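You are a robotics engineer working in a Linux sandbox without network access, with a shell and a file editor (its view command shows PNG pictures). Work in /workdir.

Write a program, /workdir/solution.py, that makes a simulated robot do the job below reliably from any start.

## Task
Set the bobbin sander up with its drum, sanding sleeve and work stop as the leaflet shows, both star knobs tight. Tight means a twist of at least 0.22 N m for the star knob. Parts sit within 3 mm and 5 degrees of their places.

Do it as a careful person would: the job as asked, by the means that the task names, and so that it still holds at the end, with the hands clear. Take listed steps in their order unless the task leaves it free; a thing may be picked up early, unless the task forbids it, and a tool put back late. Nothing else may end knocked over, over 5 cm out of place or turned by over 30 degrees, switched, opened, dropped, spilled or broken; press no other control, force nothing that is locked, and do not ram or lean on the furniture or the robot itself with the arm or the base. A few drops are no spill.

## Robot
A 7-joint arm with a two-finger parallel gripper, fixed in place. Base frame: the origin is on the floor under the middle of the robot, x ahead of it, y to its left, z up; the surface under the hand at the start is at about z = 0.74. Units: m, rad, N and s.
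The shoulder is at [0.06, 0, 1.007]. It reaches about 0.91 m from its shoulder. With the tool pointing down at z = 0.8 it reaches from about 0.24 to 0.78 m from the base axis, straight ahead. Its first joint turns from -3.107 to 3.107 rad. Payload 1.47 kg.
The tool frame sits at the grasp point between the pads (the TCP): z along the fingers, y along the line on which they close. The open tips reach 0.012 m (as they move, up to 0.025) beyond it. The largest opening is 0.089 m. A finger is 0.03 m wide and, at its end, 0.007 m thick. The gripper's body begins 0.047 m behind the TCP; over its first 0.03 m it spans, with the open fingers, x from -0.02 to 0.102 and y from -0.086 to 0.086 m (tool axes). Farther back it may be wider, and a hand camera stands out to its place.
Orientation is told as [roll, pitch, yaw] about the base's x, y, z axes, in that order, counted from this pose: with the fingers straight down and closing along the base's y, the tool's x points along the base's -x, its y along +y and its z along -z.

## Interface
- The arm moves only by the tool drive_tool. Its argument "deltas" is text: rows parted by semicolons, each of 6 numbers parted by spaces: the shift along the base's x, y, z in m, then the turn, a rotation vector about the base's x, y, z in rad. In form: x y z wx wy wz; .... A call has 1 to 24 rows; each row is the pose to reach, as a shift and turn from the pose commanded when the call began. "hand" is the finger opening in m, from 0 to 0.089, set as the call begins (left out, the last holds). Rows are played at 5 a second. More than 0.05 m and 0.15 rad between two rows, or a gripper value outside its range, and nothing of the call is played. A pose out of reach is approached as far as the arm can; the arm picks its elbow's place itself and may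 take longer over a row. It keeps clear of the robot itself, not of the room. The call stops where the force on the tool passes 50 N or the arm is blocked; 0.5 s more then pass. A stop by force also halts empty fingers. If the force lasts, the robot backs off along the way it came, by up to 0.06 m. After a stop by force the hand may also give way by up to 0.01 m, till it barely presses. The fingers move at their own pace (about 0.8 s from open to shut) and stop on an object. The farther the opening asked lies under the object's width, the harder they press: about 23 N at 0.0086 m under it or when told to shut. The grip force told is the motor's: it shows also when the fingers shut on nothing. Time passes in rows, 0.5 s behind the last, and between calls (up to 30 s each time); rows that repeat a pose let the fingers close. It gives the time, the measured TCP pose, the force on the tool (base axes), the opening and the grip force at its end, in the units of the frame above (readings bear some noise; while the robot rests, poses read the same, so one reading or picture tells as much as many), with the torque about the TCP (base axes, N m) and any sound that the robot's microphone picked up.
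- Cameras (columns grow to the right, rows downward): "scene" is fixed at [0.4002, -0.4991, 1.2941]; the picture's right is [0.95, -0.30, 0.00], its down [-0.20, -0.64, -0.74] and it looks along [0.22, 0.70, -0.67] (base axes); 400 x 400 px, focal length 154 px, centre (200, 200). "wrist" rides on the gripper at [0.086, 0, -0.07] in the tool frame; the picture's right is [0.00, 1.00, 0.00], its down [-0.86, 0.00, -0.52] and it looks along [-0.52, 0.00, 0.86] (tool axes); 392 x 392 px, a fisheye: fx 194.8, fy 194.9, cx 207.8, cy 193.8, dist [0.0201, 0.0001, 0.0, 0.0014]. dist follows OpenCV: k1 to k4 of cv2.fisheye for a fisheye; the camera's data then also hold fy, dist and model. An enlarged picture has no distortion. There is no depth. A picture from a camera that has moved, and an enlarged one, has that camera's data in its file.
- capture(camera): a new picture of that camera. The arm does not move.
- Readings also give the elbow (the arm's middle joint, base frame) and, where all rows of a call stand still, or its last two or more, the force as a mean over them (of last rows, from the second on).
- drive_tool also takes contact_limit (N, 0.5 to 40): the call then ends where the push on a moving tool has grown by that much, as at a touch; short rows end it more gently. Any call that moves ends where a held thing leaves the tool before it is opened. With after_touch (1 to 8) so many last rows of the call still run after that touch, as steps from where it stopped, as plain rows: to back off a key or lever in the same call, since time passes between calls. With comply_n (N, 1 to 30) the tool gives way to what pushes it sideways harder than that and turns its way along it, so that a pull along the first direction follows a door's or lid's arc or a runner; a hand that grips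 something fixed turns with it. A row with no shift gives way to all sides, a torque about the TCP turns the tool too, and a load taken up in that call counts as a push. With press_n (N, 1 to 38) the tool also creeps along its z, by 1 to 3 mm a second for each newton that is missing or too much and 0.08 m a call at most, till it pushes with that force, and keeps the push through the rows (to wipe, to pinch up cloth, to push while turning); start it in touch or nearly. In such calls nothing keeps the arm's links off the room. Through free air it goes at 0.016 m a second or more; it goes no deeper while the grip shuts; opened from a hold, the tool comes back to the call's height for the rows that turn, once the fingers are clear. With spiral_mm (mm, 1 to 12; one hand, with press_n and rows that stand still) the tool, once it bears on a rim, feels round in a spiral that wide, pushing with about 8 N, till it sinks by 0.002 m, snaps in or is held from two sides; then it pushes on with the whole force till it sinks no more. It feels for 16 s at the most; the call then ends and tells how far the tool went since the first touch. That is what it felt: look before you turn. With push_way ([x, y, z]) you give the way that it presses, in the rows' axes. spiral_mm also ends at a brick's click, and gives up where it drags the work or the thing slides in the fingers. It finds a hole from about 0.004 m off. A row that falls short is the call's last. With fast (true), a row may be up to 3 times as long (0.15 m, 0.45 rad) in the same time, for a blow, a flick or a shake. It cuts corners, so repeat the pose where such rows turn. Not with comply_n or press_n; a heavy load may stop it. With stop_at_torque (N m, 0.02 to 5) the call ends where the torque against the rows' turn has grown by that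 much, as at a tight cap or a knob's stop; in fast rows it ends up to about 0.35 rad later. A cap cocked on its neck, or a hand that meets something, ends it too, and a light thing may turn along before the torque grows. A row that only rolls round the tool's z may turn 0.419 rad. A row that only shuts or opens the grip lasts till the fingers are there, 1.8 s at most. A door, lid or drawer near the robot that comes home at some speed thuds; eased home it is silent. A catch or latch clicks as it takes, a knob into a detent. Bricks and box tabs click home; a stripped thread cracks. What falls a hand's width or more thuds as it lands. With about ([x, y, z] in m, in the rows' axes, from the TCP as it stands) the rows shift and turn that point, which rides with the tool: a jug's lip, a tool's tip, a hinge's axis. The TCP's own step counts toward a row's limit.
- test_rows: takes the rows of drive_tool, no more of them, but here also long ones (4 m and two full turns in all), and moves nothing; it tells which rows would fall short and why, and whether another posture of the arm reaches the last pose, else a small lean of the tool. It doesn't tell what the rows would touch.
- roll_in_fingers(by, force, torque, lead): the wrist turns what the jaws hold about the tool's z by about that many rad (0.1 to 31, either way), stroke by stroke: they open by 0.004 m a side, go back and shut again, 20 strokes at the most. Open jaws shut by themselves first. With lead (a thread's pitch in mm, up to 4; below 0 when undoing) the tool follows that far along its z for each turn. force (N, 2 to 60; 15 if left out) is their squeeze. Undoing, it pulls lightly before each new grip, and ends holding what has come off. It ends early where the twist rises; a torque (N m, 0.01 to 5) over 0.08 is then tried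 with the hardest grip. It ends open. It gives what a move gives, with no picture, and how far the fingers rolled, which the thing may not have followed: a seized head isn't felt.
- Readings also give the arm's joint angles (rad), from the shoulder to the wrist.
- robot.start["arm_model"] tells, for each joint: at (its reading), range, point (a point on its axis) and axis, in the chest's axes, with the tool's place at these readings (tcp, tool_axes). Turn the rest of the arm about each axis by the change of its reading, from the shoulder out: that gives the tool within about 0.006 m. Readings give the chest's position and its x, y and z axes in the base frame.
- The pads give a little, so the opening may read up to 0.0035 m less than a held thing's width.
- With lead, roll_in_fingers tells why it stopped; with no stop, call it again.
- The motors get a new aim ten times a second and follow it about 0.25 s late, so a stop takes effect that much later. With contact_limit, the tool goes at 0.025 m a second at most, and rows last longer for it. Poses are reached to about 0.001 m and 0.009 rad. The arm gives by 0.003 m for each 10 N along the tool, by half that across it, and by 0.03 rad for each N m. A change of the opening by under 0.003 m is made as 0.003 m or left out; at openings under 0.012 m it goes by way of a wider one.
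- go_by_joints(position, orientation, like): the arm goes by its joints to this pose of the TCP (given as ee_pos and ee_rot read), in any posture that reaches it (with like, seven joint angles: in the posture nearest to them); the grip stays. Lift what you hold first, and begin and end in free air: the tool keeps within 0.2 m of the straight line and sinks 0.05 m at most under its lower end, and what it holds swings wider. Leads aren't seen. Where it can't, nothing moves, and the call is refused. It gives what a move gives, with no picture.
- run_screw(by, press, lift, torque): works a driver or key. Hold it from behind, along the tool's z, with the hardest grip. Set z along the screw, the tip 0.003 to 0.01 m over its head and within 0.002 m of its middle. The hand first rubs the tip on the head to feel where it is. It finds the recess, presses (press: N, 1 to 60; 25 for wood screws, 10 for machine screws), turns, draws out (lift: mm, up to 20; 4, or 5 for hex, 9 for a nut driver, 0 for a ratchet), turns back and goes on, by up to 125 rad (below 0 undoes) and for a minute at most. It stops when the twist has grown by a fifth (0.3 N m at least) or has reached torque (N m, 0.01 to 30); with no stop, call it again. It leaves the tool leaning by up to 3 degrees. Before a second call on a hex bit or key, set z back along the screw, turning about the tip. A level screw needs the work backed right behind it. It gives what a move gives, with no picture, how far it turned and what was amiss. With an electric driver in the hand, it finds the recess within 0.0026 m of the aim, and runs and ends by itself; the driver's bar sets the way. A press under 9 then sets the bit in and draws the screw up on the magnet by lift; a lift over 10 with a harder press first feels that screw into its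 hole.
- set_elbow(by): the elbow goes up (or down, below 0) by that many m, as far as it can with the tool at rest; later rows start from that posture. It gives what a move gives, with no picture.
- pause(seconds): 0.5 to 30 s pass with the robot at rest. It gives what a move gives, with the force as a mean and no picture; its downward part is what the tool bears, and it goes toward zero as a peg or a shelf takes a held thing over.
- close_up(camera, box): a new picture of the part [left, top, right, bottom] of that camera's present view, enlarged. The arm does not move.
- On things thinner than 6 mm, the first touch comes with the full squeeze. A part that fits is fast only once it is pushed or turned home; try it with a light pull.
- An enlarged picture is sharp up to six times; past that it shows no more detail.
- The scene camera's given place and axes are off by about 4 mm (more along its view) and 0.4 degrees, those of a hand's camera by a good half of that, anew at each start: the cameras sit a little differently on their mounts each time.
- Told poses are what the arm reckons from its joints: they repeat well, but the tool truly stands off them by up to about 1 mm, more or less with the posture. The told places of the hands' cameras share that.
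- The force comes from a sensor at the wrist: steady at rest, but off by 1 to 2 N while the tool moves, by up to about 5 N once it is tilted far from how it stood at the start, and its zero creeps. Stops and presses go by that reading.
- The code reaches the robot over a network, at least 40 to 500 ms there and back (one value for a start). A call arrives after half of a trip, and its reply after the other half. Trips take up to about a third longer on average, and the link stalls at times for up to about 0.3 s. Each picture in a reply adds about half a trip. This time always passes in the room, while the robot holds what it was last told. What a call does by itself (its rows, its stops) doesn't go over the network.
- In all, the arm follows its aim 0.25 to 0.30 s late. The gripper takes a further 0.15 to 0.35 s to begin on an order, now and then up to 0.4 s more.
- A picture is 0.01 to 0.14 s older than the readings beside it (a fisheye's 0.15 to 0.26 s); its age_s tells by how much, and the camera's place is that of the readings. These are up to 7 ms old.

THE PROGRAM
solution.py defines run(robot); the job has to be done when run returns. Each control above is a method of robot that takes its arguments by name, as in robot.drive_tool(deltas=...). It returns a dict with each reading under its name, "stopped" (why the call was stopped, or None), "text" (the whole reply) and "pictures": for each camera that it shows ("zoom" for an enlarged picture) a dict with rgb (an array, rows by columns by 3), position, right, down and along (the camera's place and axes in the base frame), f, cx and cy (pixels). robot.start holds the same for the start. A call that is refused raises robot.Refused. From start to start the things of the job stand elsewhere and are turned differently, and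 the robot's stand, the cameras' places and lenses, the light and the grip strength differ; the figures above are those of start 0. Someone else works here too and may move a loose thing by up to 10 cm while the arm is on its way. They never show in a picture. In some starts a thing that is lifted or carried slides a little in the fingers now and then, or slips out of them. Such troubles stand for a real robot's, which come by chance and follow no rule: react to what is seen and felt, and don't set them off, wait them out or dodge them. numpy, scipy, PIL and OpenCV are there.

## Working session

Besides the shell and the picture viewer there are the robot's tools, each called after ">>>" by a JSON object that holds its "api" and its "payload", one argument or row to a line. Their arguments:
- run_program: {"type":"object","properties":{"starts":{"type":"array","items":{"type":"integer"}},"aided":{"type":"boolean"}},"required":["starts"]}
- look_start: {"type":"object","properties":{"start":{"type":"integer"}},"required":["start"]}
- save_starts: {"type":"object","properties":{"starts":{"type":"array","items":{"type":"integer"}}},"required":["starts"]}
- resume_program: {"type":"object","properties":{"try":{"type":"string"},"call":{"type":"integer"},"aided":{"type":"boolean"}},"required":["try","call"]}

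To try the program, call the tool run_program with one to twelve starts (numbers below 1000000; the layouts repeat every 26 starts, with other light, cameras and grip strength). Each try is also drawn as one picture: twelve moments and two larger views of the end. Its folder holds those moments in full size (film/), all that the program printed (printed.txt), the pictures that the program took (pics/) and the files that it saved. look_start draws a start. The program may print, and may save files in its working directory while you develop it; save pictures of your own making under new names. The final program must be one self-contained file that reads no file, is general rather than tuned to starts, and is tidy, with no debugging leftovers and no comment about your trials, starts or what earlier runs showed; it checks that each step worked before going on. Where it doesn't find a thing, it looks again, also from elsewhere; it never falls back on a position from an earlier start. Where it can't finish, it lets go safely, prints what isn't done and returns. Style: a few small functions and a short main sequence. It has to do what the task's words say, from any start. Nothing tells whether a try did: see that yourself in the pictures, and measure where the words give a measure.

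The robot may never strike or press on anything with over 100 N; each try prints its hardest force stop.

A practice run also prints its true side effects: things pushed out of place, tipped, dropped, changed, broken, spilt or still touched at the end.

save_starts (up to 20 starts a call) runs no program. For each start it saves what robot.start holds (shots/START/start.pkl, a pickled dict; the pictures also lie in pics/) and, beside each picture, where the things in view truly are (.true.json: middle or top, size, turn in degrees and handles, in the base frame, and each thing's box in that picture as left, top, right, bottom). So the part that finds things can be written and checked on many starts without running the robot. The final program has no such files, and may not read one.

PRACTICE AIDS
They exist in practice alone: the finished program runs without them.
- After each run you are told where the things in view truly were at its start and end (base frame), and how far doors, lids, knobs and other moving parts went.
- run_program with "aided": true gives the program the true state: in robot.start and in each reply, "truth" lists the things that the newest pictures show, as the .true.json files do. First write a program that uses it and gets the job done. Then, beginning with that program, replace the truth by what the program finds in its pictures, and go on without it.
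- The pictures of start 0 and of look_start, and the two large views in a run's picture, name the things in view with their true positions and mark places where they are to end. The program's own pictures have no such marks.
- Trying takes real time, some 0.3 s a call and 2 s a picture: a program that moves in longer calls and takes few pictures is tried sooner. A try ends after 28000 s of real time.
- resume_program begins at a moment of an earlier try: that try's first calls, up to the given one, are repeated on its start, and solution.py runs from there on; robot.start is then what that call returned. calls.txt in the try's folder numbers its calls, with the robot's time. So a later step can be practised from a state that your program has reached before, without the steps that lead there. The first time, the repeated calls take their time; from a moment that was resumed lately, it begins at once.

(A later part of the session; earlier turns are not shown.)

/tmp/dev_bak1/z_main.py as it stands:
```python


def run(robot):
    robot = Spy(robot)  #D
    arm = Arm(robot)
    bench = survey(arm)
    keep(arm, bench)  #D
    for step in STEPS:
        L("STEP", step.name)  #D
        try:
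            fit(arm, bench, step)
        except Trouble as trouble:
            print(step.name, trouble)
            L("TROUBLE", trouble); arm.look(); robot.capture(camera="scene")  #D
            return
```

```bash
cd /workdir; cat dev/d_bench.py dev/e_moves.py
```

```text
# ---------------------------------------------------------------- finding things on the bench

CELL = 0.002
MAP_CORNER = np.array([-0.2, -0.7])
MAP_SHAPE = (850, 700)
SPOTS = grid(*(low + np.arange(0, count, 2) * CELL for low, count in zip(MAP_CORNER, MAP_SHAPE[::-1])), [TABLE_Z])
RACK_HEIGHT = 0.022
BOARD = ([oblong(0.078, 0.0875, 0.012)] + [circle(0.012) + (x, -0.0545, RACK_HEIGHT) for x in (-0.044, 0.044)]
         + [oblong(0.004, 0.042, RACK_HEIGHT) + (x, 0.042, 0) for x in (-0.024, 0.024)])
LEAFLET_SLOPE = np.array([0.186, 0.0, 0.265])
LEAFLET_HALF = np.array([0.0, 0.21, 0.0])
LOOSE = (RING, STOP, SLEEVE, DRUM, KNOB, WASHER)

Thing = namedtuple("Thing", "part pose")


def cells(points):
    """Where points lie on the maps of the bench, as pixel positions."""
    return (np.asarray(points)[..., :2] - MAP_CORNER) / CELL + 0.5


def paint(image, pixels, value):
    """Fills the convex outline of some pixel positions."""
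    outline = cv2.convexHull(np.clip(pixels - 0.5, -5000, 5000).astype(np.float32))
    cv2.fillConvexPoly(image, np.round(outline).astype(np.int32), float(value))


def table_top(views, table):
    """A map of the table top: the outline of the largest stretch of its colour."""
    seen = np.max([view.sample(colour_map(view, table, "table"), SPOTS) * view.shows(SPOTS) for view in views], 0)
    seen = cv2.erode((seen > 0.5).astype(np.uint8).reshape(-1, MAP_SHAPE[0] // 2), np.ones((5, 5), np.uint8))
    labels = cv2.connectedComponents(seen)[1].ravel()
    top = np.zeros(MAP_SHAPE, np.float32)
    paint(top, cells(SPOTS[labels == np.bincount(labels)[1:].argmax() + 1]), 1)
    return top


def leaflet_face(heights, sides):
    """Points on the leaflet, by shares of its slope and of its half width."""
    return grid(heights, sides) @ [LEAFLET_SLOPE, LEAFLET_HALF]


def find_leaflet(views, table, sander):
    """The pose of the middle of the leaflet's lower edge, which stands somewhere behind the sander."""
    heights, sides = np.linspace(0.04, 0.7, 10), np.linspace(-0.95, 0.95, 15)
    inner = np.r_[leaflet_face([0.03], sides), leaflet_face(heights, [-0.96, 0.96]), leaflet_face([0.2, 0.5], sides)]
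    outer = np.r_[leaflet_face([-0.03, -0.1], sides), leaflet_face(heights, [-1.06, 1.06])]
    papers = [colour_map(view, table, "paper") for view in views]
    for view, paper in zip(views, papers):
        paint(paper, view.project(apply(sander, PLATE)), 0)
    best = np.array([0.2, 0.0, 0.0])
    for spans in ((0.1, 0.2, 0.5), (0.02, 0.04, 0.1), (0.005, 0.01, 0.02)):
        tries = best + grid(*(np.linspace(-span, span, 13) for span in spans))
        poses = np.array([sander @ frame((x, y, -PLATE_HEIGHT), yaw * UP) for x, y, yaw in tries])
        score = sum(view.sample(paper, apply_all(poses, inner)).sum(1) - view.sample(paper, apply_all(poses, outer)).sum(1)
                    for view, paper in zip(views, papers))
        best = tries[score.argmax()]
    return poses[score.argmax()]


def find_board(things):
    """The pose of the parts board, if the ring and the washers are seen at their places on it; else None."""
    rings, washers = ([pose[:2, 3] for part, pose in things if part is kind] for kind in (RING, WASHER))
    if len(rings) + len(washers) < 3:
        return None
    way = rings[0] - np.mean(washers, axis=0)
    if abs(np.hypot(*way) - 0.0975) > 0.008 or abs(np.hypot(*np.subtract(*washers)) - 0.088) > 0.008:
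        return None
    return frame((*(rings[0] - 0.44 * way), TABLE_Z), np.arctan2(-way[0], way[1]) * UP)


def rest_turns(part):
    """The ways in which a part can be turned when it rests on a level surface."""
    for tilt in part.tilts:
        span = part.period if tilt in (0, np.pi) else np.pi if tilt == np.pi / 2 else 2 * np.pi
        for yaw in np.arange(0, span - 0.01, 0.1 if part is STOP else 0.2) if span else [0]:
            yield Rotation.from_euler("yz", [tilt, yaw]).as_matrix()


def outline_score(view, likeness, corners):
    """For each set of corners: the share of its outline that lies on an edge with the part's colour inside."""
    pixels = view.project(corners)
    outline = np.take_along_axis(pixels, (pixels @ circle(1, count=16)[:, :2].T).argmax(1)[..., None], 1)
    sides = np.roll(outline, -1, 1) - outline
    lengths = np.linalg.norm(sides, axis=-1) + 1e-9
    marks = outline[:, :, None] + sides[:, :, None] * np.array([0.17, 0.5, 0.83])[:, None]
    stride = np.maximum(1.5, 0.003 * view.focal[0] / np.linalg.norm(corners[:, 0] - view.eye, axis=1))
    normals = (sides[..., ::-1] * (1, -1) / lengths[..., None] * stride[:, None, None])[:, :, None]
    merit = lookup(likeness, marks - normals) * np.tanh(edge_strength(view.rgb, marks, normals, 1) / 0.12)
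    merit *= 1 - 0.4 * lookup(likeness, marks + normals)
    return np.average(merit.mean(2), axis=1, weights=lengths)


def in_sight(view, points):
    """Which points a wide view shows near and steeply enough for finding a part there."""
    rays = points - view.eye
    return view.shows(points) & (np.hypot(rays[..., 0], rays[..., 1]) < -1.2 * rays[..., 2])


def along_sight(view, pose, heights):
    """The poses that lie on one line of sight with this one, at the given heights."""
    ray = pose[:3, 3] - view.eye
    return np.array([shifted(pose, ray * (height - pose[2, 3]) / ray[2]) for height in heights])


def best_rest(view, likeness, part, supports):
    """The resting pose of a part that suits the picture best, and its score; `supports` are the spots to try."""
    blobs = np.zeros(likeness.shape, np.uint8)
    cv2.drawContours(blobs, cv2.findContours((likeness > 0.4).astype(np.uint8), cv2.RETR_EXTERNAL,
                                             cv2.CHAIN_APPROX_SIMPLE)[0], -1, 1, -1)
    corners = part.points[::max(1, len(part.points) // 50)]
    best, found, trials = 0.0, None, {}
    for turn in rest_turns(part):
        height = round(-(part.points @ turn[2]).min(), 4)
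        if height not in trials:
            spots = supports + height * UP
            spots = spots[view.sample(blobs, spots) > 0]
            trials[height] = spots[in_sight(view, spots)]
        spots = trials[height]
        spots = spots[view.sample(blobs, spots[:, None] + 0.5 * corners[::3] @ turn.T).mean(1) > 0.8]
        if len(spots):
            scores = outline_score(view, likeness, spots[:, None] + corners @ turn.T)
            if scores.max() > best:
                best, found = scores.max(), frame(spots[scores.argmax()], turn)
    return found, best


def settle(view, part, pose):
    """Fits a resting part to a picture: it may shift and turn, and a flat one may lie on pegs or rails."""
    turns = part.period or abs(pose[2, 2]) < 0.95
    doubt = np.array([0.004, 0.004, 0.0005, 0.003, 0.003, 0.15 if turns else 1e-4])
    if part in (WASHER, RING):
        doubt[2] = 0.004
        if view.dist is not None:
            pose = refine(view, part, pose, doubt)[0]
            pose = best_match(view, part, along_sight(view, pose, TABLE_Z + np.arange(0.003, 0.034, 0.002)))
    if part is KNOB:
        pose = refine(view, part, pose, doubt)[0]
        fits = [refine(view, part, pose @ frame(turn=yaw * UP), doubt) for yaw in (-0.35, 0, 0.35)]
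        return max(fits, key=lambda fit: fit[1])
    return refine(view, part, pose, doubt)


def leaning(views, part, pose):
    """The best fit to these pictures of a part that leans on something."""
    fits = []
    for turn in np.r_[[(0, 0, 0)], circle(0.25, count=8)]:
        fit = nudged(pose, np.r_[0, 0, 0, turn]), 0
        for view in views:
            fit = refine(view, part, fit[0], np.array([0.008, 0.008, 0.008, 0.15, 0.15, 0.15]))
        fits.append(fit)
    return max(fits, key=lambda fit: fit[1])


class Bench:
    """What is known about the table and all that stands on it."""

    def __init__(self, table, sander, views):
        self.table, self.sander = table, sander
        self.top = table_top(views, table)
        self.leaflet = find_leaflet(views, table, sander)
        self.board = None
        self.loose, self.fitted, self.failed_grips = [], [], []

    def supports(self, part):
        """The spots on which a part may rest: on the plate, on the table or, if flat, on the parts board."""
        spots = SPOTS[lookup(self.top, cells(SPOTS)) > 0]
        on_plate = np.all(np.abs(apply(inverse(self.sander), spots)[:, :2]) < PLATE_HALF, axis=1)
        levels = (0, RACK_HEIGHT) if part in (WASHER, RING) else (0,)
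        return np.concatenate([spots[on_plate] + PLATE_HEIGHT * UP] + [spots[~on_plate] + z * UP for z in levels])

    def spot(self, view):
        """The loose parts that a wide view shows."""
        free = np.ones(view.rgb.shape[:2], np.float32)
        paint(free, view.project(apply(self.leaflet, leaflet_face(np.linspace(0, 1, 9), np.linspace(-1, 1, 15)))), 0)
        for part, pose in self.fitted:
            paint(free, view.project(apply(pose, part.points)), 0)
        found = []
        for part in LOOSE:
            likeness, supports = colour_map(view, self.table, part.colour), self.supports(part)
            for _ in range(self.left(part)):
                pose, score = best_rest(view, likeness * free, part, supports)
                if score < 0.5:
                    break
                pose, quality = settle(view, part, pose)
                sure = bool(quality > 0.45 and score + quality > (1.4 if part is KNOB else 1.15))
                L("    spot", part.name, pose[:3, 3], round(pose[2, 2], 2), round(score, 2), round(quality, 2), sure)  #D
                paint(free if sure else likeness, view.project(apply(pose, part.points)), 0)
                found += [Thing(part, pose)] * sure
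        return found

    def update(self, view):
        """Takes in what a wide view shows, and gives that; what it does not show is remembered."""
        seen = self.spot(view)
        board = find_board(seen)
        self.board = self.board if board is None else board
        unseen = [old for old in self.loose
                  if not any(new.part is old.part and distance(new.pose, old.pose) < 0.04 for new in seen)]
        known = seen + sorted(unseen, key=lambda thing: in_sight(view, thing.pose[:3, 3]))
        self.loose = [thing for part in LOOSE for thing in [one for one in known if one.part is part][:self.left(part)]]
        return seen

    def left(self, part):
        return part.count - sum(thing.part is part for thing in self.fitted)

    def forget(self, thing):
        self.loose = [other for other in self.loose if other.part is not thing.part
                      or distance(other.pose, thing.pose) > 0.03]

    def relief(self, things):
        """A map of heights: the table, the sander, the leaflet, the parts board and these things."""
        posts = [circle(radius) + tip for radius, tip in ((0.0065, SPINDLE_TIP), (0.004, STUD_TIP), (0.004, PIN_TIP))]
        shapes = [apply(self.sander, points) for points in [PLATE] + posts]
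        shapes += [apply(self.leaflet, leaflet_face([low, low + 0.05], [-1.04, 1.04])) for low in np.arange(0, 1, 0.05)]
        shapes += [apply(self.board, points) for points in BOARD if self.board is not None]
        shapes += [apply(pose, part.points) for part, pose in things]
        heights = np.full(MAP_SHAPE, TABLE_Z, np.float32)
        for points in sorted(shapes, key=lambda points: points[:, 2].max()):
            paint(heights, cells(points), points[:, 2].max())
        return heights


# ---------------------------------------------------------------- keeping clear

def widened(heights, gap):
    """A map of heights with all that stands on the table made wider by `gap`."""
    size = 2 * round(gap / CELL) + 1
    return cv2.dilate(heights, cv2.getStructuringElement(cv2.MORPH_ELLIPSE, (size, size)))


def heights_at(heights, points):
    column, row = np.clip(cells(points).astype(int), 0, np.array(MAP_SHAPE[::-1]) - 1).T
    return heights[row, column]


def headroom(heights, points):
    """How far the lowest of these points lies above a map of heights."""
    return (points[:, 2] - heights_at(heights, points)).min()


class Room:
    """Judges poses of the hand by the arm's reach and by the room that they leave to what stands above `floor`."""

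    def __init__(self, heights, floor=TABLE_Z):
        self.tight = widened(heights, 0.002)
        self.layers = [widened(heights, gap) + gap * (widened(heights, gap) > floor + 0.003)
                       for gap in (0.006, 0.012, 0.02)]

    def strain(self, pose, points):
        """0 for an easy pose, more for an awkward one, and infinite for one that cannot be taken."""
        facing, margin, wrist = arm_terms(pose)[3], reach_margin(pose), wrist_of(pose)
        inner = np.hypot(*(wrist - SHOULDER)[:2])
        if margin < 0.004 or inner < 0.15 or abs(facing) > 2.6 or pose[2, 2] > -0.55:
            return np.inf
        points = arm_points(pose, points)
        if headroom(self.tight, points) < 0.0005:
            return np.inf
        cramped = sum(cost for cost, layer in zip((2, 1, 0.3), self.layers) if headroom(layer, points) < 0)
        return cramped + 0.2 * facing ** 2 + ramp(margin, 0.02, 0.004) + ramp(inner, 0.23, 0.15)

    def best(self, choices):
        """Of (cost, pose, points, anything more), the one of least cost and strain; None if none can be taken."""
        best, least = None, np.inf
        for choice in sorted(choices, key=lambda choice: choice[0]):
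            if choice[0] >= least:
                break
            total = choice[0] + self.strain(*choice[1:3])
            if total < least:
                best, least = choice, total
        return best


def route(start, goal, points, heights, low):
    """Poses that lead round the arm's base from start to goal, with the points above the map of heights.
    A `low` route rises no earlier than it has to."""
    first, last = arm_terms(start), arm_terms(goal)
    count = int(np.linalg.norm((last - first) / (0.018, 0.018 / max(first[0], last[0]), 0.1, 0.1, 0.1, 0.1))) + 2
    routes = []
    for bow in (0, 0.04, 0.08, 0.12) if count > 8 else (0,):
        terms = np.linspace(first, last, count)
        terms[:, 0] -= np.clip(terms[:, 0] - 0.38, 0, bow * np.sqrt(np.abs(np.sin(np.linspace(0, np.pi, count)))))
        if low:
            terms[1:-1, 2] = min(first[2], last[2])
        needed = np.array([term[2] - min(0, headroom(heights, arm_points(arm_pose(*term), points))) for term in terms])
        terms[:, 2] = np.max([needed, np.r_[needed[0], needed[:-1]], np.r_[needed[1:], needed[-1]]], axis=0)
        cost = terms[:, 2].mean() + 0.15 * bow
        routes.append((cost, [within_reach(arm_pose(*term)) for term in terms]))
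    return min(routes, key=lambda choice: choice[0])[1]


def travel(arm, bench, goal):
    """Takes the hand to a pose in free air. A held part is carried slowly and low, so that it can't fall far; an
    empty hand opens and stays above the height of all loose parts, since they may have been moved."""
    heights = widened(bench.relief(bench.loose + bench.fitted), 0.016) + 0.012
    if arm.load:
        points = np.r_[hand_points(arm.width), apply(inverse(arm.hold), arm.load.bulk)]
        stopped = arm.follow(route(arm.pose, goal, points, heights, True) + [goal], step=0.02)
    else:
        poses = route(arm.pose, goal, hand_points(arm.width, OPEN), np.maximum(heights, FREE_HEIGHT), False)
        stopped = arm.width < OPEN - 0.003 and arm.move(poses[0])
        stopped = stopped or arm.follow(poses + [goal], hand=OPEN)
    if stopped or distance(arm.pose, goal) > 0.01:
        raise Trouble(f"the arm stopped on its way: {stopped}")
```

```bash
cd /workdir; cat dev/f_take.py
```

```text
# ---------------------------------------------------------------- looking round

def first_look(arm):
    """Finds the sander roughly; gives the table's colour and the sander's pose."""
    for angle in (0.35, 0.9, -0.2):
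        pose = arm_pose(0.42, angle, 1.1, lean=0.35)
        arm.call("go_by_joints", position=pose[:3, 3].tolist(), like=[angle, -0.3, 0, 1.5, 0, 1.6, 0],
                 orientation=Rotation.from_matrix(pose[:3, :3] @ DOWN).as_euler("xyz").tolist())
        view = arm.look()
        table = table_colour(view)
        sander = spot_sander(view, table)
        if sander is not None:
            return table, sander
    raise Trouble("the sander is not seen")


def lookout(sander, side):
    """A pose from which the camera overlooks the bench to one side of the sander."""
    return arm_pose(0.46, bearing(apply(sander, (0, side, 0))), 1.06, lean=0.45)


def survey(arm):
    """Measures the sander and the camera's mount, and takes stock of the bench."""
    table, sander = first_look(arm)
    above, angle = sander[:3, 3] + 0.19 * UP, bearing(sander[:3, 3])
    views = []
    for facing, lean in ((0, 0.7), (1, 0), (2, 0), (0, 0), (-2, 0), (-1, 0)):
        arm.move(within_reach(hand_pose(above, angle + facing, lean)))
        views.append(arm.look())
    arm.mount, sander = calibrate(views, sander)
    sides = []
    for side in (-0.3, 0.0, 0.27):
        arm.move(lookout(sander, side))
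        sides.append(arm.look())
    bench = Bench(table, sander, sides)
    for view in sides[1:2] + sides[::2]:
        bench.update(view)
    return bench


def find(arm, bench, part):
    """The nearest loose part of this kind; if none is known, the arm looks round for one."""
    for side in (-0.3, 0.27, 0.0, -0.55, 0.5, None):
        things = [thing for thing in bench.loose if thing.part is part]
        if things:
            return min(things, key=lambda thing: distance(thing.pose, arm.pose))
        if side is None:
            raise Trouble(f"no {part.name} is seen")
        travel(arm, bench, lookout(bench.sander, side))
        bench.update(arm.look())


# ---------------------------------------------------------------- taking a part

FREE_HEIGHT = TABLE_Z + 0.105

# The width between the pads and the opening asked for the grip (the sleeve has to stay round); then, the best first:
# the openings for the approach, the points to grip in the part's frame, how far the pads' lowest corner goes under
# them, and the leans of the hand.
Handling = namedtuple("Handling", "width shut openings points depths leans")
HANDLING = {
    WASHER: Handling(0.054, 0.043, (0.068, 0.061), [(0, 0, 0)], (0.008, 0.002), (0.7, 0.9, 0.35, 0)),
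    RING: Handling(0.0175, 0.0065, (0.034, 0.026), [(0, 0.0375, 0), (0, -0.0375, 0)], (0.002,), (0.8, 0.9, 0.35, 0)),
    DRUM: Handling(0.048, 0.039, (0.07, 0.056), [(0, 0, 0.031)], (0.015,), (0, 0.35, 0.7, 0.9, -0.7)),
    SLEEVE: Handling(0.054, 0.05, (0.074, 0.062), [(0, 0, 0.031)], (0.015,), (0, 0.35, 0.7, 0.9, -0.7)),
    KNOB: Handling(0.035, 0.024, (0.056, 0.045), [(0, 0, 0.006)], (0.008,), (0, 0.35, 0.7, 0.9)),
    STOP: Handling(0.038, 0.027, (0.058, 0.045), [(0, 0, 0), (-0.025, 0, 0), (-0.055, 0, 0)], (0.007, -0.001),
                   (0.7, 0.35, 0.9, 0)),
}
Grip = namedtuple("Grip", "hand part opening")


def pad_point(width, lean, depth):
    """The point in tool axes that lies midway across the pads, `depth` above their lowest corner."""
    sine = abs(np.sin(lean))
    run = min(0.016, depth / (2 * sine + 1e-9))
    return np.array([np.sign(lean) * (run - 0.016), 0, tip_reach(width) - (depth - run * sine) / np.cos(lean)])


def holds(part):
    """The ways to hold a part, as (cost, the hand's pose in the part's frame)."""
    way = HANDLING[part]
    rolls = (0, 0.15, -0.15, 0.3, -0.3, 0.45, -0.45) if part is STOP else (0,)
    for point, depth, lean, roll in product(way.points, way.depths, way.leans, rolls):
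        hand = hand_pose((0, 0, 0), 0, lean, roll)
        hand[:3, 3] = point + 0.022 * abs(roll) * UP - apply(hand, pad_point(way.width, lean, depth))
        yield 0.7 * way.leans.index(lean) + 3 * way.depths.index(depth) + 20 * abs(point[0]) + 8 * abs(roll), hand


def yaws(period):
    return [frame(turn=yaw * UP) for yaw in np.arange(0, 2 * np.pi - 0.01, period or np.pi / 18)]


def choose_hold(bench, thing, step):
    """The best grip for taking a thing; if possible one in which it can be fitted without setting it down first."""
    part, pose = thing
    way = HANDLING[part]
    others = [other for other in bench.loose if distance(other.pose, pose) > 0.015]
    room = Room(bench.relief(others + bench.fitted), apply(pose, part.points)[:, 2].min())
    ends = [pose, pose @ frame(turn=(np.pi, 0, 0))] if part in (DRUM, SLEEVE) else [pose]
    at_sander = Room(bench.relief(others + step.obstacles(bench)))
    choices = []
    for cost, hold in holds(part):
        direct = step.release(bench, at_sander, hold) is not None
        for end, yaw, opening in product(ends, yaws(part.period), way.openings):
            grip = Grip(end @ yaw @ hold, end @ yaw, opening)
            tried = sum(np.abs(grip.hand - hand).max() < 0.25 and distance(grip.hand, hand) < 0.01
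                        for hand in bench.failed_grips)
            total = cost + 6 * (not direct) + 1.5 * way.openings.index(opening) + 3 * tried
            choices.append((total, grip.hand, hand_points(way.width, opening), grip))
    best = room.best(choices)
    if best is None:
        raise Trouble(f"the hand cannot get at the {part.name}")
    L("    hold", part.name, round(best[0], 2), arm_terms(best[1]), best[3][2:], round(reach_margin(best[1]), 3))  #D
    return best[3]


def gap_under(bench, part, pose):
    """How far an upright part lies above the nearest level of the surfaces under it."""
    return min(pose[2, 3] - part.half[2] - heights_at(bench.relief([]), apply(pose, part.bulk)), key=abs)


def close_look(arm, bench, part, pose):
    """A resting part's pose from an enlarged picture, and how well it fits."""
    view = arm.zoom(apply(pose, 1.15 * part.points))
    pose, quality = settle(view, part, pose)
    borne = abs(gap_under(bench, part, pose)) < 0.003
    if quality < 0.85 or not borne:
        tilted, better = leaning((arm.wide, view), part, pose)
        if better > max(0.75, quality + 0.1 * borne):
            pose, quality = tilted, better
    gap = gap_under(bench, part, pose)
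    if pose[2, 2] > 0.997 and abs(gap) < 0.0045:
        pose = along_sight(view, pose, [pose[2, 3] - gap])[0]
    return pose, quality


def over(pose):
    """The pose from which the hand goes down to this one."""
    lowest = apply(pose, hand_points(OPEN / 2))[:, 2].min()
    return within_reach(raised(pose, max(0.04, FREE_HEIGHT + 0.005 - lowest)))


def approach(arm, bench, step):
    """Brings the open hand over a loose part, measures the part and gives the grip for it."""
    part = step.part
    for _ in range(8):
        thing = find(arm, bench, part)
        travel(arm, bench, over(choose_hold(bench, thing, step).hand))
        seen = [new for new in bench.update(arm.look()) if new.part is part and distance(new.pose, thing.pose) < 0.035]
        if not seen:
            bench.forget(thing)
            continue
        pose, quality = close_look(arm, bench, part, seen[0].pose)
        D("close", part, pose, quality)  #D
        if quality > 0.5:
            return choose_hold(bench, Thing(part, pose), step)
        bench.forget(thing)
    raise Trouble(f"the {part.name} is not seen clearly")


def take(arm, bench, step):
    """Grips and lifts a loose part."""
    part, way = step.part, HANDLING[step.part]
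    grip, pose, opening = approach(arm, bench, step)
    if distance(arm.pose, over(grip)) > 0.01 or np.linalg.norm(turn_between(arm.pose, grip)) > 0.1:
        travel(arm, bench, over(grip))
    bench.failed_grips.append(grip)
    arm.set_fingers(opening)
    arm.follow([within_reach(raised(grip, 0.04)), grip], contact_limit=4)
    if distance(arm.pose, grip) > 0.003:
        raise Trouble(f"the fingers touched something beside the {part.name}")
    arm.look()
    found, quality = close_look(arm, bench, part, pose)
    D("between", part, found, quality)  #D
    if quality < 0.5 or distance(found, pose) > 0.005 or found[:3, 2] @ pose[:3, 2] < np.cos(0.15):
        raise Trouble(f"the {part.name} does not lie between the fingers as expected")
    arm.move(shifted(grip, (found[:3, 3] - pose[:3, 3]) * (1, 1, 0)), contact_limit=4)
    arm.set_fingers(way.shut)
    if not max(way.shut + 0.0015, way.width - 0.005) < arm.width < way.width + 0.005:
        arm.set_fingers(opening)
        raise Trouble(f"the fingers did not close on the {part.name}")
    bench.failed_grips.clear()
    bench.forget(Thing(part, pose))
    arm.load, arm.hold = part, inverse(pose) @ grip
    if arm.move(within_reach(raised(arm.pose, 0.014)), step=0.007):
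        raise Trouble(f"the {part.name} was not lifted")


def release(arm):
    """Opens the fingers just enough to let go."""
    arm.set_fingers(min(arm.width + 0.009, OPEN))


def set_down(arm, bench):
    """Stands the held part on a free spot where the hand can take it in any way."""
    part, heights = arm.load, bench.relief(bench.loose + bench.fitted)
    free = cv2.distanceTransform(((heights < TABLE_Z + 0.001) & (bench.top > 0)).astype(np.uint8), cv2.DIST_L2, 5)
    radius = np.hypot(*(SPOTS - SHOULDER)[:, :2].T)
    merit = (np.minimum(lookup(free, cells(SPOTS)) * CELL, 0.11) - 0.1 * np.linalg.norm(SPOTS - arm.position, axis=1)
             - np.maximum(np.abs(radius - 0.54) - 0.12, 0))
    spot = frame(SPOTS[merit.argmax()] + part.half[2] * UP)
    best = Room(heights).best([(0, raised(spot @ yaw @ arm.hold, 0.004), hand_points(arm.width), spot @ yaw)
                               for yaw in yaws(0)])
    if best is None:
        raise Trouble(f"there is no room to set the {part.name} down")
    travel(arm, bench, raised(best[1], 0.012))
    arm.move(raised(best[1], -0.012), step=0.003, contact_limit=2)
    release(arm)
    bench.loose.append(Thing(part, best[3]))
```

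```bash
cd /workdir; cat dev/g_fit.py dev/z_main.py dev/dbg.py
```

```text
# ---------------------------------------------------------------- fitting a part

TWIST = 0.4
THREAD_PITCH = 1.25


class Step:
    """A step of the leaflet: a part goes down over the post with this `tip` to its `seat`, both in the sander's
    frame. The fingers let go of it `drop` above the seat."""

    def __init__(self, name, part, seat, tip, drop):
        self.name, self.part, self.seat, self.drop = name, part, frame(seat), drop
        self.entry = tip[2] + part.half[2] - seat[2]

    def obstacles(self, bench):
        """The fitted parts that the hand has to keep clear of; it works close to those on the same axis."""
        seat = bench.sander @ self.seat
        return [thing for thing in bench.fitted if np.linalg.norm(thing.pose[:2, 3] - seat[:2, 3]) > 0.05]

    def release(self, bench, room, hold):
        """The best (cost, hand's pose, part's seat in the sander's frame, drop) for letting go from this hold."""
        lean, roll = arm_terms(hold)[4:]
        if abs(roll) > 0.01 or lean < -0.01 or (self.part is KNOB and lean > 0.01):
            return None
        way = HANDLING[self.part]
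        seats = [self.seat @ yaw for yaw in yaws(np.pi if self.part is STOP else np.pi / 9)]
        drops = (self.drop, 0.07) if self.part is WASHER else (self.drop,)
        choices = [(100 * drop, raised(bench.sander @ seat @ hold, drop + 0.003), hand_points(way.width + 0.008), seat, drop)
                   for seat in seats for drop in drops
                   if reach_margin(raised(bench.sander @ seat @ hold, self.entry + 0.008)) > 0.004]
        return room.best(choices)


STEPS = (
    Step("lower washer", WASHER, (0, 0, -0.013), SPINDLE_TIP, 0.02),
    Step("throat ring", RING, (0, 0, -0.004), SPINDLE_TIP, 0.005),
    Step("rubber drum", DRUM, (0, 0, 0.035), SPINDLE_TIP, 0.0),
    Step("sanding sleeve", SLEEVE, (0, 0, 0.035), SPINDLE_TIP, 0.0),
    Step("upper washer", WASHER, (0, 0, 0.083), SPINDLE_TIP, 0.006),
    Step("spindle's star knob", KNOB, (0, 0, 0.0995), SPINDLE_TIP, 0.008),
    Step("work stop", STOP, (0, STUD_TIP[1], 0.011), STUD_TIP, 0.0),
    Step("stud's star knob", KNOB, (*STUD_TIP[:2], 0.0355), STUD_TIP, 0.008),
)


def squeezed(part, width):
    """The look of a part between the pads: the drum and the sleeve give in the grip."""
    if part not in (DRUM, SLEEVE):
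        return part
    share = min(1, (width + 0.0003) / (2 * part.half[1]))
    scale = np.array([1 + (1 - share) / 3, share, 1])
    return Part(part.name, part.count, part.colour, [piece * scale for piece in part.pieces],
                [rims * scale for rims in part.bores])


def measure_hold(arm):
    """Brings the hold up to date from the newest look and an enlarged picture; the part may have slid."""
    part = squeezed(arm.load, arm.width)
    expected = arm.pose @ inverse(arm.hold)
    doubt = np.array([0.002, 0.002, 0.002, 0.02, 0.02, 0.03 if arm.load.period else 1e-4])
    pads = arm.pose @ frame((0, 0, tip_reach(arm.width) - 0.01))
    slides = grid(np.linspace(-0.012, 0.012, 13), np.linspace(-0.012, 0.012, 13), np.linspace(-0.3, 0.3, 13))
    slid = best_match(arm.wide, part, np.array([pads @ frame((x, 0, z), (0, turn, 0)) @ inverse(pads) @ expected
                                                for x, z, turn in slides]))
    guesses = [refine(arm.wide, part, guess, doubt)[0] for guess in (expected, slid)]
    view = arm.zoom(np.concatenate([apply(guess, part.points) for guess in guesses]))
    (pose, quality), other = (refine(view, part, guess, doubt) for guess in guesses)
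    if other[1] > quality + 0.05:
        pose, quality = other
    D("held", arm.load, pose, quality, expected)  #D
    if quality < 0.5:
        raise Trouble(f"the {part.name} is not seen in the fingers")
    arm.hold = inverse(pose) @ arm.pose


def line_up(arm, bench, seat, height):
    """Steers the held part to `height` over its seat; gives the hand's pose with the part seated."""
    for _ in range(4):
        sander = sander_in(arm.look(), bench.sander)
        measure_hold(arm)
        seated = sander @ seat @ arm.hold
        miss = np.linalg.norm((arm.pose @ inverse(arm.hold) - sander @ seat)[:2, 3])
        turn = np.linalg.norm(turn_between(arm.pose, seated))
        L("    line_up", round(miss * 1000, 2), round(turn, 3), (sander - bench.sander)[:3, 3] * 1000)  #D
        if miss < 0.0007 and turn < 0.02:
            break
        arm.move(raised(seated, height), contact_limit=4)
    return seated


def lower(arm, goal, slack):
    """Lowers the hand by feel to within `slack` of a pose. Where the part catches on an edge, it tries again a
    little to each side. Tells whether it got down."""
    pattern = np.r_[[(0, 0, 0)], circle(0.001, count=6)[[0, 3, 1, 4, 2, 5]], circle(0.002, count=9)]
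    tries = 0
    while tries < len(pattern):
        aim, before = shifted(goal, pattern[tries]), arm.position[2]
        if tries:
            arm.follow([raised(arm.pose, 0.002), raised(aim, before + 0.002 - aim[2, 3])])
        arm.move(aim, step=0.01, contact_limit=4)
        L("    left", round(1000 * (arm.position[2] - goal[2, 3]), 1), "try", tries, arm.force)  #D
        if arm.position[2] < goal[2, 3] + slack:
            return True
        goal, tries = (aim, 0) if arm.position[2] < before - 0.004 else (goal, tries + 1)
    return False


def put_on(arm, bench, step):
    """Carries the held part to the sander, lowers it over its post and lets go."""
    choice = step.release(bench, Room(bench.relief(bench.loose + step.obstacles(bench))), arm.hold)
    if choice is None:
        raise Trouble(f"the {step.name} needs another hold")
    seat, drop = choice[3:]
    hover = step.entry + 0.008
    travel(arm, bench, raised(bench.sander @ seat @ arm.hold, hover))
    for _ in range(2):
        seated = line_up(arm, bench, seat, hover)
        if step.part is RING and lower(arm, raised(seated, 0.018), 0.004):
            seated = line_up(arm, bench, seat, 0.018)
        if lower(arm, raised(seated, drop - 0.001), 0.008 if step.part is RING else 0.004):
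            D("lowered", step.part, arm.pose @ inverse(arm.hold), 0, look=arm)  #D
            return release(arm)
        arm.move(raised(seated, hover), step=0.01)
    raise Trouble(f"the {step.name} does not go on")


def height_over_seat(arm, bench, step):
    """Looks at a step's place from above; gives how far the part is over its seat, or infinity if it isn't there."""
    part, centre = SUNK_RING if step.part is RING else step.part, apply(bench.sander, step.seat[:3, 3])
    travel(arm, bench, within_reach(hand_pose((*centre[:2], bench.sander[2, 3] + 0.165), bearing(centre))))
    seat = sander_in(arm.look(), bench.sander) @ step.seat
    view = arm.zoom(apply(seat, np.r_[part.points, 1.5 * part.points]))
    doubt = np.array([0.001, 0.001, 0.003, 0.03, 0.03, 0.1 if part.period else 1e-4])
    guesses = [seat] if part is not KNOB else [raised(seat, z) @ frame(turn=yaw * UP)
                                               for z in (0, step.drop) for yaw in (-0.39, -0.13, 0.13, 0.39)]
    pose, quality = max((refine(view, part, guess, doubt) for guess in guesses), key=lambda fit: fit[1])
    points, normals = contour(view, Part(part.name, 1, part.colour, part.pieces, []), pose)
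    colour = lookup(colour_map(view, bench.table, part.colour), view.project(apply(pose, points)) - 8 * normals).mean()
    D("check", step.part, pose, quality, seat); L("    colour", round(colour, 2))  #D
    off = inverse(seat) @ pose
    there = quality > 0.55 and colour > 0.4 and np.hypot(*off[:2, 3]) < 0.004 and off[2, 2] > np.cos(0.06)
    if not there:
        bench.update(arm.wide)
    return off[2, 3] if there else np.inf


def tighten(arm, bench, step, height):
    """Screws a knob down from this height over its seat, in half turns, till the twist has twice risen to TWIST."""
    seat = sander_in(arm.wide, bench.sander) @ step.seat
    angle = bearing(seat[:3, 3])
    first = np.pi / 2
    if step.seat[1, 3]:
        spindle = bench.sander[:2, 3] - seat[:2, 3]
        first = np.clip(wrap(np.arctan2(spindle[1], spindle[0]) - angle) + np.pi + 0.8, first, 2.9)
    travel(arm, bench, hand_pose(seat[:3, 3] + 0.07 * UP, angle + first))
    arm.set_fingers(0.054)
    grip = hand_pose(seat[:3, 3] + (height + 0.023) * UP, angle + first)
    arm.move(grip, step=0.01, contact_limit=4)
    if distance(arm.pose, grip) > 0.004:
        raise Trouble(f"the fingers touched something beside the {step.name}")
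    for stroke in range(24):
        stops = 0
        while "torque asked" in (arm.call("roll_in_fingers", by=np.pi, torque=TWIST, lead=THREAD_PITCH) or ""):
            stops += 1
            if stops == 2:
                L("    strokes", stroke)  #D
                return
        height = max(0, height - THREAD_PITCH / 2000)
        arm.follow([hand_pose(seat[:3, 3] + (height + 0.023) * UP, angle + facing)
                    for facing in np.linspace(arm_terms(arm.pose)[3], first, 4)], hand=0.054)
    raise Trouble(f"the {step.name} does not get tight")


def carry_out(arm, bench, step, afresh):
    """One attempt at a step. After a mishap it first looks whether the part has got onto its post."""
    height = np.inf if afresh else height_over_seat(arm, bench, step)
    if height > 0.012:
        take(arm, bench, step)
        put_on(arm, bench, step)
        height = height_over_seat(arm, bench, step)
    if step.part is KNOB and height < 0.012:
        tighten(arm, bench, step, height)
        height = height_over_seat(arm, bench, step)
    if height > 0.0035:
        raise Trouble(f"the {step.name} is not on its seat")


def let_go(arm, bench):
    """Frees the hand after a mishap: a part that it still holds is stood on the table."""
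    try:
        if arm.load:
            set_down(arm, bench)
    except Trouble:
        if arm.load:
            arm.load = None
            arm.move(raised(arm.pose, -0.2), step=0.005, contact_limit=3)
            release(arm)


def fit(arm, bench, step):
    """Does a step of the leaflet, with fresh attempts after mishaps."""
    for attempt in range(9):
        try:
            carry_out(arm, bench, step, attempt == 0)
            bench.fitted.append(Thing(step.part, bench.sander @ step.seat))
            return
        except Trouble as trouble:
            print(f"Trying again, as {trouble}.")
            L("TROUBLE", trouble); T(arm)  #D
            let_go(arm, bench)
    raise Trouble(f"the {step.name} could not be fitted")


def run(robot):
    robot = Spy(robot)  #D
    arm = Arm(robot)
    remaining = list(STEPS)
    try:
        bench = survey(arm)
        keep(arm, bench)  #D
        while remaining:
            L("STEP", remaining[0].name)  #D
            fit(arm, bench, remaining[0])
            remaining.pop(0)
        print("The sander is set up.")
    except Trouble as trouble:
        print(f"Stopped, as {trouble}. Not done:", ", ".join(step.name for step in remaining))
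    arm.move(within_reach(raised(arm.pose, max(0, 1.02 - arm.position[2]))))


import pickle as _pickle
np.set_printoptions(precision=4,suppress=True,linewidth=200)
_log=open('log.txt','w')
def L(*a):
    print(*a,file=_log,flush=True)
_TN={'washer':'drum washer'}
_ST={'truth':[],'n':0}
def D(tag,part,pose,quality,expected=None,look=None):
    if look is not None: look.look()
    ts=[t for t in _ST['truth'] or [] if t['name']==_TN.get(part.name,part.name)]
    t=min(ts,key=lambda t:np.linalg.norm(t['centre']-pose[:3,3])) if ts else None
    s=f"    {tag} {part.name} @{_ST['n']} {pose[:3,3]} q={quality:.2f} tilt={np.round(np.degrees(pose[:2,2]),1)}"
    if expected is not None: s+=f" off={np.round(apply(inverse(expected),pose[:3,3])*1000,1)} rot={np.round(np.degrees(Rotation.from_matrix(expected[:3,:3].T@pose[:3,:3]).as_rotvec()),1)}"
    if t: s+=f" | true {t['centre']} tilt {t['tilt']} yaw {t['yaw']} err={np.round((pose[:3,3]-t['centre'])*1000,1)}"
    L(s)
    _pickle.dump(dict(tag=tag,part=part.name,pose=pose,quality=quality,expected=expected,true=t),open('note%03d_%s.pkl'%(_ST['n'],tag),'wb'))
def T(arm):
    load,arm.load=arm.load,None
    arm.rest(); r=arm.robot.capture(camera='scene'); arm.look(); arm.load=load
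    for t in (r.get('truth') or [])+(_ST['truth'] or []):
        if t['name'] not in('leaflet','parts board') and (t['tilt']>2 or np.linalg.norm(t['centre'][:2]-arm.position[:2])<0.1): L('    NOTE',t['name'],t['centre'],'tilt',t['tilt'])
def keep(arm,bench):
    _pickle.dump(dict(S=bench.sander,mount=arm.mount,table=bench.table,leaflet=bench.leaflet,top=bench.top.astype(bool),board=bench.board),open('data.pkl','wb'))
    L('S',bench.sander[:3,3],np.degrees(np.arctan2(bench.sander[1,0],bench.sander[0,0])),'mount',arm.mount[:3,3]*1000,'board',None if bench.board is None else bench.board[:2,3])
class Spy:
    def __init__(s,robot): s.r=robot; s.start=robot.start; s.Refused=robot.Refused; s.n=0; s.last=robot.start
    def __getattr__(s,name):
        def f(**k):
            s.n+=1; _ST['n']=s.n
            try: r=getattr(s.r,name)(**k)
            except s.Refused as e:
                L(f"  #{s.n} {name} REFUSED {e}"); raise
            if 'ee_pos' in r:
                s.last=r
                kk={a:(round(b,4) if isinstance(b,float) else b) for a,b in k.items() if a not in('deltas','like','orientation','position')}
                if 'deltas' in k: kk['n']=k['deltas'].count(';')+1
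                extra=[l for l in r['text'].split('\n') if not l.startswith(('t:','ee_','wrist_f','ft_t','grip_','joint','elbow','chest'))]
                extra=' '.join(extra).replace('the force on the tool changed by as much as was asked; the commanded pose now lies on the row\'s line, as far along as the tool got','CONTACT')
                L(f"  #{s.n} {name[:5]} {kk} t={r['t']} p={r['ee_pos']} r={r['ee_rot']} F={r['wrist_force']} T={r['ft_torque']} w={r['grip_width']} g={r['grip_force']} J={np.round(r['joint angles'],1).tolist()}",extra)
            elif r.get('pictures'):
                l=s.last
                if name=='capture': _ST['truth']=r.get('truth')
                p=dict(list(r['pictures'].values())[0]); p['rgb']=cv2.imencode('.png',p['rgb'])[1]
                _pickle.dump(dict(reading={a:b for a,b in l.items() if a!='pictures'},truth=r.get('truth'),pic=p,camera=k['camera']),open('pic%03d.pkl'%s.n,'wb'))
                L(f"  #{s.n} {name}")
            return r
        return f
```

```bash
cd /workdir; cat runs/015_start2/printed.txt | head -30; dev/lg 015_start2 "STEP sanding" 40
```

```text
Trying again, as the robot refused a call: row 1 steps farther than a row can; nothing moved.
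Trying again, as the robot refused a call: row 1 steps farther than a row can; nothing moved.
Trying again, as the robot refused a call: row 1 steps farther than a row can; nothing moved.
Trying again, as the robot refused a call: row 1 steps farther than a row can; nothing moved.
Trying again, as the robot refused a call: row 1 steps farther than a row can; nothing moved.
Trying again, as the robot refused a call: row 1 steps farther than a row can; nothing moved.
Trying again, as the robot refused a call: row 1 steps farther than a row can; nothing moved.
Trying again, as the robot refused a call: row 1 steps farther than a row can; nothing moved.
Trying again, as the robot refused a call: row 1 steps farther than a row can; nothing moved.
Stopped, as the sanding sleeve could not be fitted. Not done: sanding sleeve, upper washer, spindle's star knob, work stop, stud's star knob
STEP sanding sleeve
    hold sanding sleeve 0.0 [ 0.6123 -0.5557  0.8225  0.0321  0.0003  0.0008] (0.074,) 0.109
  #158 drive {'hand': 0.089, 'n': 20} t=246.6 p=[0.614, -0.0463, 0.9236] r=[-0.005, 0.012, 3.065] F=[-0.2, 0.2, -0.5] w=0.0888 g=0.0 out of reach, approached as far as the arm can: row 5 (row 5: joint 6 at its end (1 is at the sho
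  #159 drive_tool REFUSED row 1 steps farther than a row can; nothing moved
TROUBLE the robot refused a call: row 1 steps farther than a row can; nothing moved
  #160 pause {'seconds': 0.5} t=248.1 p=[0.614, -0.0459, 0.9237] r=[-0.005, 0.012, 3.067] F=[-0.2, 0.2, -0.4] w=0.0888 g=0.1
  #161 pause {'seconds': 0.5} t=249.4 p=[0.614, -0.0459, 0.9237] r=[-0.005, 0.012, 3.067] F=[-0.2, 0.3, -0.5] w=0.0888 g=0.1
  #163 pause {'seconds': 0.5} t=250.9 p=[0.614, -0.0459, 0.9237] r=[-0.005, 0.012, 3.067] F=[-0.2, 0.3, -0.4] w=0.0888 g=0.0
    NOTE throat ring [0.605, 0.01, 0.762] tilt 0
    NOTE rubber drum [0.604, 0.01, 0.801] tilt 0
    NOTE drum washer [0.605, 0.01, 0.753] tilt 0
    NOTE throat ring [0.605, 0.01, 0.762] tilt 0
    NOTE rubber drum [0.604, 0.01, 0.801] tilt 0
    NOTE drum washer [0.605, 0.01, 0.753] tilt 0
  #165 drive {'hand': 0.089, 'n': 6} t=253.3 p=[0.6043, 0.0104, 0.9294] r=[0.003, -0.002, -3.124] F=[-0.1, 0.0, -0.5] w=0.0888 g=0.1 
  #166 pause {'seconds': 0.5} t=254.5 p=[0.6043, 0.0103, 0.9292] r=[0.003, -0.002, -3.126] F=[-0.2, 0.0, -0.5] w=0.0888 g=0.1
    check sanding sleeve @168 [0.6022 0.0101 0.7936] q=0.52 tilt=[-1.   0.2] off=[-3.1  0.3 -5.9] rot=[-0.2 -1.   0. ] | true [0.58, -0.323, 0.785] tilt 0 yaw 146.0 err=[ 22.2 333.1   8.6]
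    colour 0.14
    spot work stop [ 0.5579 -0.2091  0.751 ] 1.0 0.65 0.65 True
    spot star knob [ 0.6983 -0.2468  0.7535] 1.0 0.88 1.0 True
    hold sanding sleeve 0.0 [ 0.6123 -0.5557  0.8225  0.0321  0.0003  0.0008] (0.074,) 0.109
  #169 drive {'hand': 0.089, 'n': 20} t=257.9 p=[0.6141, -0.0544, 0.9218] r=[0.002, 0.014, 3.049] F=[0.2, 0.4, -0.3] w=0.0888 g=0.1 out of reach, approached as far as the arm can: row 6 (row 6: joint 6 at its end (1 is at the shou
  #170 drive_tool REFUSED row 1 steps farther than a row can; nothing moved
TROUBLE the robot refused a call: row 1 steps farther than a row can; nothing moved
  #171 pause {'seconds': 0.5} t=259.3 p=[0.6141, -0.0543, 0.9218] r=[0.002, 0.014, 3.049] F=[0.1, 0.4, -0.4] w=0.0888 g=0.0
  #173 pause {'seconds': 0.5} t=260.9 p=[0.6141, -0.0543, 0.9218] r=[0.002, 0.014, 3.049] F=[0.1, 0.4, -0.3] w=0.0888 g=0.1
    NOTE throat ring [0.605, 0.01, 0.762] tilt 0
    NOTE rubber drum [0.604, 0.01, 0.801] tilt 0
    NOTE drum washer [0.605, 0.01, 0.753] tilt 0
    NOTE throat ring [0.605, 0.01, 0.762] tilt 0
    NOTE rubber drum [0.604, 0.01, 0.801] tilt 0
    NOTE drum washer [0.605, 0.01, 0.753] tilt 0
  #175 drive {'hand': 0.089, 'n': 6} t=263.2 p=[0.6047, 0.0098, 0.9295] r=[0.002, 0.002, -3.122] F=[-0.3, 0.1, -0.4] w=0.0888 g=0.0 
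  #176 pause {'seconds': 0.5} t=264.4 p=[0.6048, 0.0097, 0.9294] r=[0.002, 0.002, -3.122] F=[-0.3, 0.1, -0.5] w=0.0888 g=0.0
    check sanding sleeve @178 [0.6025 0.0099 0.7941] q=0.53 tilt=[-1.   0.2] off=[-3.2  0.1 -5.7] rot=[-0.2 -1.   0. ] | true [0.58, -0.323, 0.785] tilt 0 yaw 146.0 err=[ 22.5 332.9   9.1]
    colour 0.13
    spot work stop [ 0.5457 -0.2164  0.751 ] 1.0 0.65 0.37 False
    spot star knob [ 0.6986 -0.2473  0.7535] 1.0 0.89 1.0 True
    hold sanding sleeve 0.0 [ 0.6123 -0.5557  0.8225  0.0321  0.0003  0.0008] (0.074,) 0.109
  #179 drive {'hand': 0.089, 'n': 20} t=267.9 p=[0.6128, -0.0455, 0.9225] r=[0.002, 0.004, 3.068] F=[-0.3, 0.5, -0.4] w=0.0888 g=0.0 out of reach, approached as far as the arm can: row 5 (row 5: joint 6 at its end (1 is at the sho
  #180 drive_tool REFUSED row 1 steps farther than a row can; nothing moved
```

```bash
cd /workdir; grep -n "spot\|board" runs/015_start3/log.txt | head -80; dev/lg 015_start3 "STEP upper" 30
```

```text
39:    spot throat ring [0.5207 0.2847 0.7691] 1.0 0.92 0.79 True
40:    spot work stop [ 0.6032 -0.2116  0.751 ] 1.0 0.79 0.83 True
41:    spot sanding sleeve [ 0.3488 -0.3076  0.767 ] 0.0 0.57 0.21 False
42:    spot rubber drum [ 0.7596 -0.2327  0.785 ] 1.0 0.97 1.0 True
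43:    spot star knob [ 0.4945 -0.3065  0.7535] 1.0 0.99 1.0 True
44:    spot star knob [ 0.6055 -0.3325  0.7535] 1.0 0.98 1.0 True
45:    spot washer [0.409  0.3101 0.7546] 1.0 0.98 0.95 True
46:    spot work stop [ 0.6058 -0.2095  0.751 ] 1.0 0.75 0.83 True
47:    spot sanding sleeve [ 0.3497 -0.2795  0.7848] 1.0 0.86 0.94 True
48:    spot rubber drum [ 0.7592 -0.2318  0.785 ] 1.0 0.98 1.0 True
49:    spot star knob [ 0.6057 -0.3318  0.7535] 1.0 0.97 1.0 True
50:    spot star knob [ 0.4949 -0.306   0.7535] 1.0 0.97 1.0 True
51:    spot throat ring [0.5205 0.2873 0.7676] 1.0 0.97 0.95 True
52:    spot work stop [ 0.6041 -0.2117  0.751 ] 1.0 0.76 0.86 True
53:    spot washer [0.4086 0.3034 0.7472] 1.0 0.86 0.72 True
54:    spot washer [0.4415 0.2164 0.7651] 1.0 0.75 0.69 True
55:S [0.6045 0.0111 0.7654] 0.10911439646976198 mount [ 0.7158 -1.347   3.5755] board [0.4785 0.2752]
62:    spot throat ring [0.5203 0.2876 0.7663] 1.0 0.99 0.9 True
63:    spot washer [0.4416 0.2164 0.7673] 1.0 0.87 0.81 True
111:    spot throat ring [0.5205 0.2868 0.768 ] 1.0 0.96 0.8 True
167:    spot work stop [ 0.603  -0.2106  0.751 ] 1.0 0.74 0.87 True
168:    spot rubber drum [ 0.7593 -0.2319  0.7851] 1.0 0.86 0.89 True
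208:    spot sanding sleeve [ 0.3506 -0.2788  0.7847] 1.0 1.0 0.77 True
209:    spot star knob [ 0.4954 -0.3059  0.7533] 1.0 0.96 0.97 True
266:    spot work stop [ 0.6041 -0.2116  0.751 ] 1.0 0.65 0.82 True
286:    spot work stop [ 0.604  -0.2116  0.751 ] 1.0 0.65 0.83 True
306:    spot work stop [ 0.6041 -0.2117  0.751 ] 1.0 0.65 0.81 True
326:    spot work stop [ 0.604  -0.2114  0.751 ] 1.0 0.64 0.81 True
346:    spot work stop [ 0.6043 -0.2118  0.751 ] 1.0 0.66 0.73 True
366:    spot work stop [ 0.6042 -0.2114  0.751 ] 1.0 0.61 0.76 True
386:    spot work stop [ 0.6038 -0.2119  0.751 ] 1.0 0.67 0.81 True
406:    spot work stop [ 0.6045 -0.2115  0.751 ] 1.0 0.64 0.77 True
STEP upper washer
TROUBLE the hand cannot get at the washer
  #170 pause {'seconds': 0.5} t=249.3 p=[0.6047, 0.0114, 0.9306] r=[0.002, -0.003, -3.126] F=[0.8, -0.2, -0.1] w=0.0888 g=0.1
  #172 pause {'seconds': 0.5} t=250.5 p=[0.6047, 0.0114, 0.9306] r=[0.002, -0.003, -3.126] F=[1.0, 0.2, -0.2] w=0.0888 g=0.0
    NOTE throat ring [0.605, 0.01, 0.762] tilt 0
    NOTE rubber drum [0.605, 0.01, 0.801] tilt 0
    NOTE sanding sleeve [0.605, 0.01, 0.801] tilt 0
    NOTE drum washer [0.605, 0.01, 0.753] tilt 0
    NOTE throat ring [0.605, 0.01, 0.762] tilt 0
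    NOTE rubber drum [0.605, 0.01, 0.801] tilt 0
    NOTE sanding sleeve [0.605, 0.01, 0.801] tilt 0
    NOTE drum washer [0.605, 0.01, 0.753] tilt 0
  #174 drive {'hand': 0.089, 'n': 3} t=252.0 p=[0.6042, 0.0109, 0.9299] r=[-0.003, 0.004, -3.117] F=[0.8, 0.3, -0.6] w=0.0888 g=0.0 
  #175 pause {'seconds': 0.5} t=253.1 p=[0.6041, 0.0107, 0.9298] r=[-0.003, 0.004, -3.117] F=[0.6, -0.1, -0.6] w=0.0888 g=0.0
    check washer @177 [0.6039 0.0105 0.8443] q=0.73 tilt=[-3.8 -0.2] off=[-1.3 -0.6 -4.6] rot=[ 0.2 -3.8  0. ] | true [0.605, 0.01, 0.753] tilt 0 yaw -76.0 err=[-1.1  0.5 91.3]
    colour 0.0
    spot work stop [ 0.6041 -0.2116  0.751 ] 1.0 0.65 0.82 True
TROUBLE the hand cannot get at the washer
  #178 pause {'seconds': 0.5} t=255.7 p=[0.6041, 0.0107, 0.9298] r=[-0.003, 0.004, -3.117] F=[0.7, 0.0, -0.7] w=0.0888 g=0.0
  #180 pause {'seconds': 0.5} t=256.9 p=[0.6041, 0.0107, 0.9298] r=[-0.003, 0.004, -3.117] F=[0.8, 0.2, -0.5] w=0.0888 g=0.0
    NOTE throat ring [0.605, 0.01, 0.762] tilt 0
    NOTE rubber drum [0.605, 0.01, 0.801] tilt 0
    NOTE sanding sleeve [0.605, 0.01, 0.801] tilt 0
    NOTE drum washer [0.605, 0.01, 0.753] tilt 0
    NOTE throat ring [0.605, 0.01, 0.762] tilt 0
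    NOTE rubber drum [0.605, 0.01, 0.801] tilt 0
    NOTE sanding sleeve [0.605, 0.01, 0.801] tilt 0
    NOTE drum washer [0.605, 0.01, 0.753] tilt 0
  #182 drive {'hand': 0.089, 'n': 3} t=258.3 p=[0.6051, 0.0111, 0.9305] r=[0.002, -0.003, -3.126] F=[0.4, 0.2, -0.5] w=0.0888 g=0.0 
  #183 pause {'seconds': 0.5} t=259.4 p=[0.6051, 0.0112, 0.9306] r=[0.002, -0.003, -3.126] F=[0.4, 0.2, -0.6] w=0.0888 g=0.1
    check washer @185 [0.6039 0.0105 0.8445] q=0.70 tilt=[-3.7 -0.1] off=[-1.2 -0.8 -4.5] rot=[ 0.1 -3.7  0. ] | true [0.605, 0.01, 0.753] tilt 0 yaw -76.0 err=[-1.1  0.5 91.5]
```

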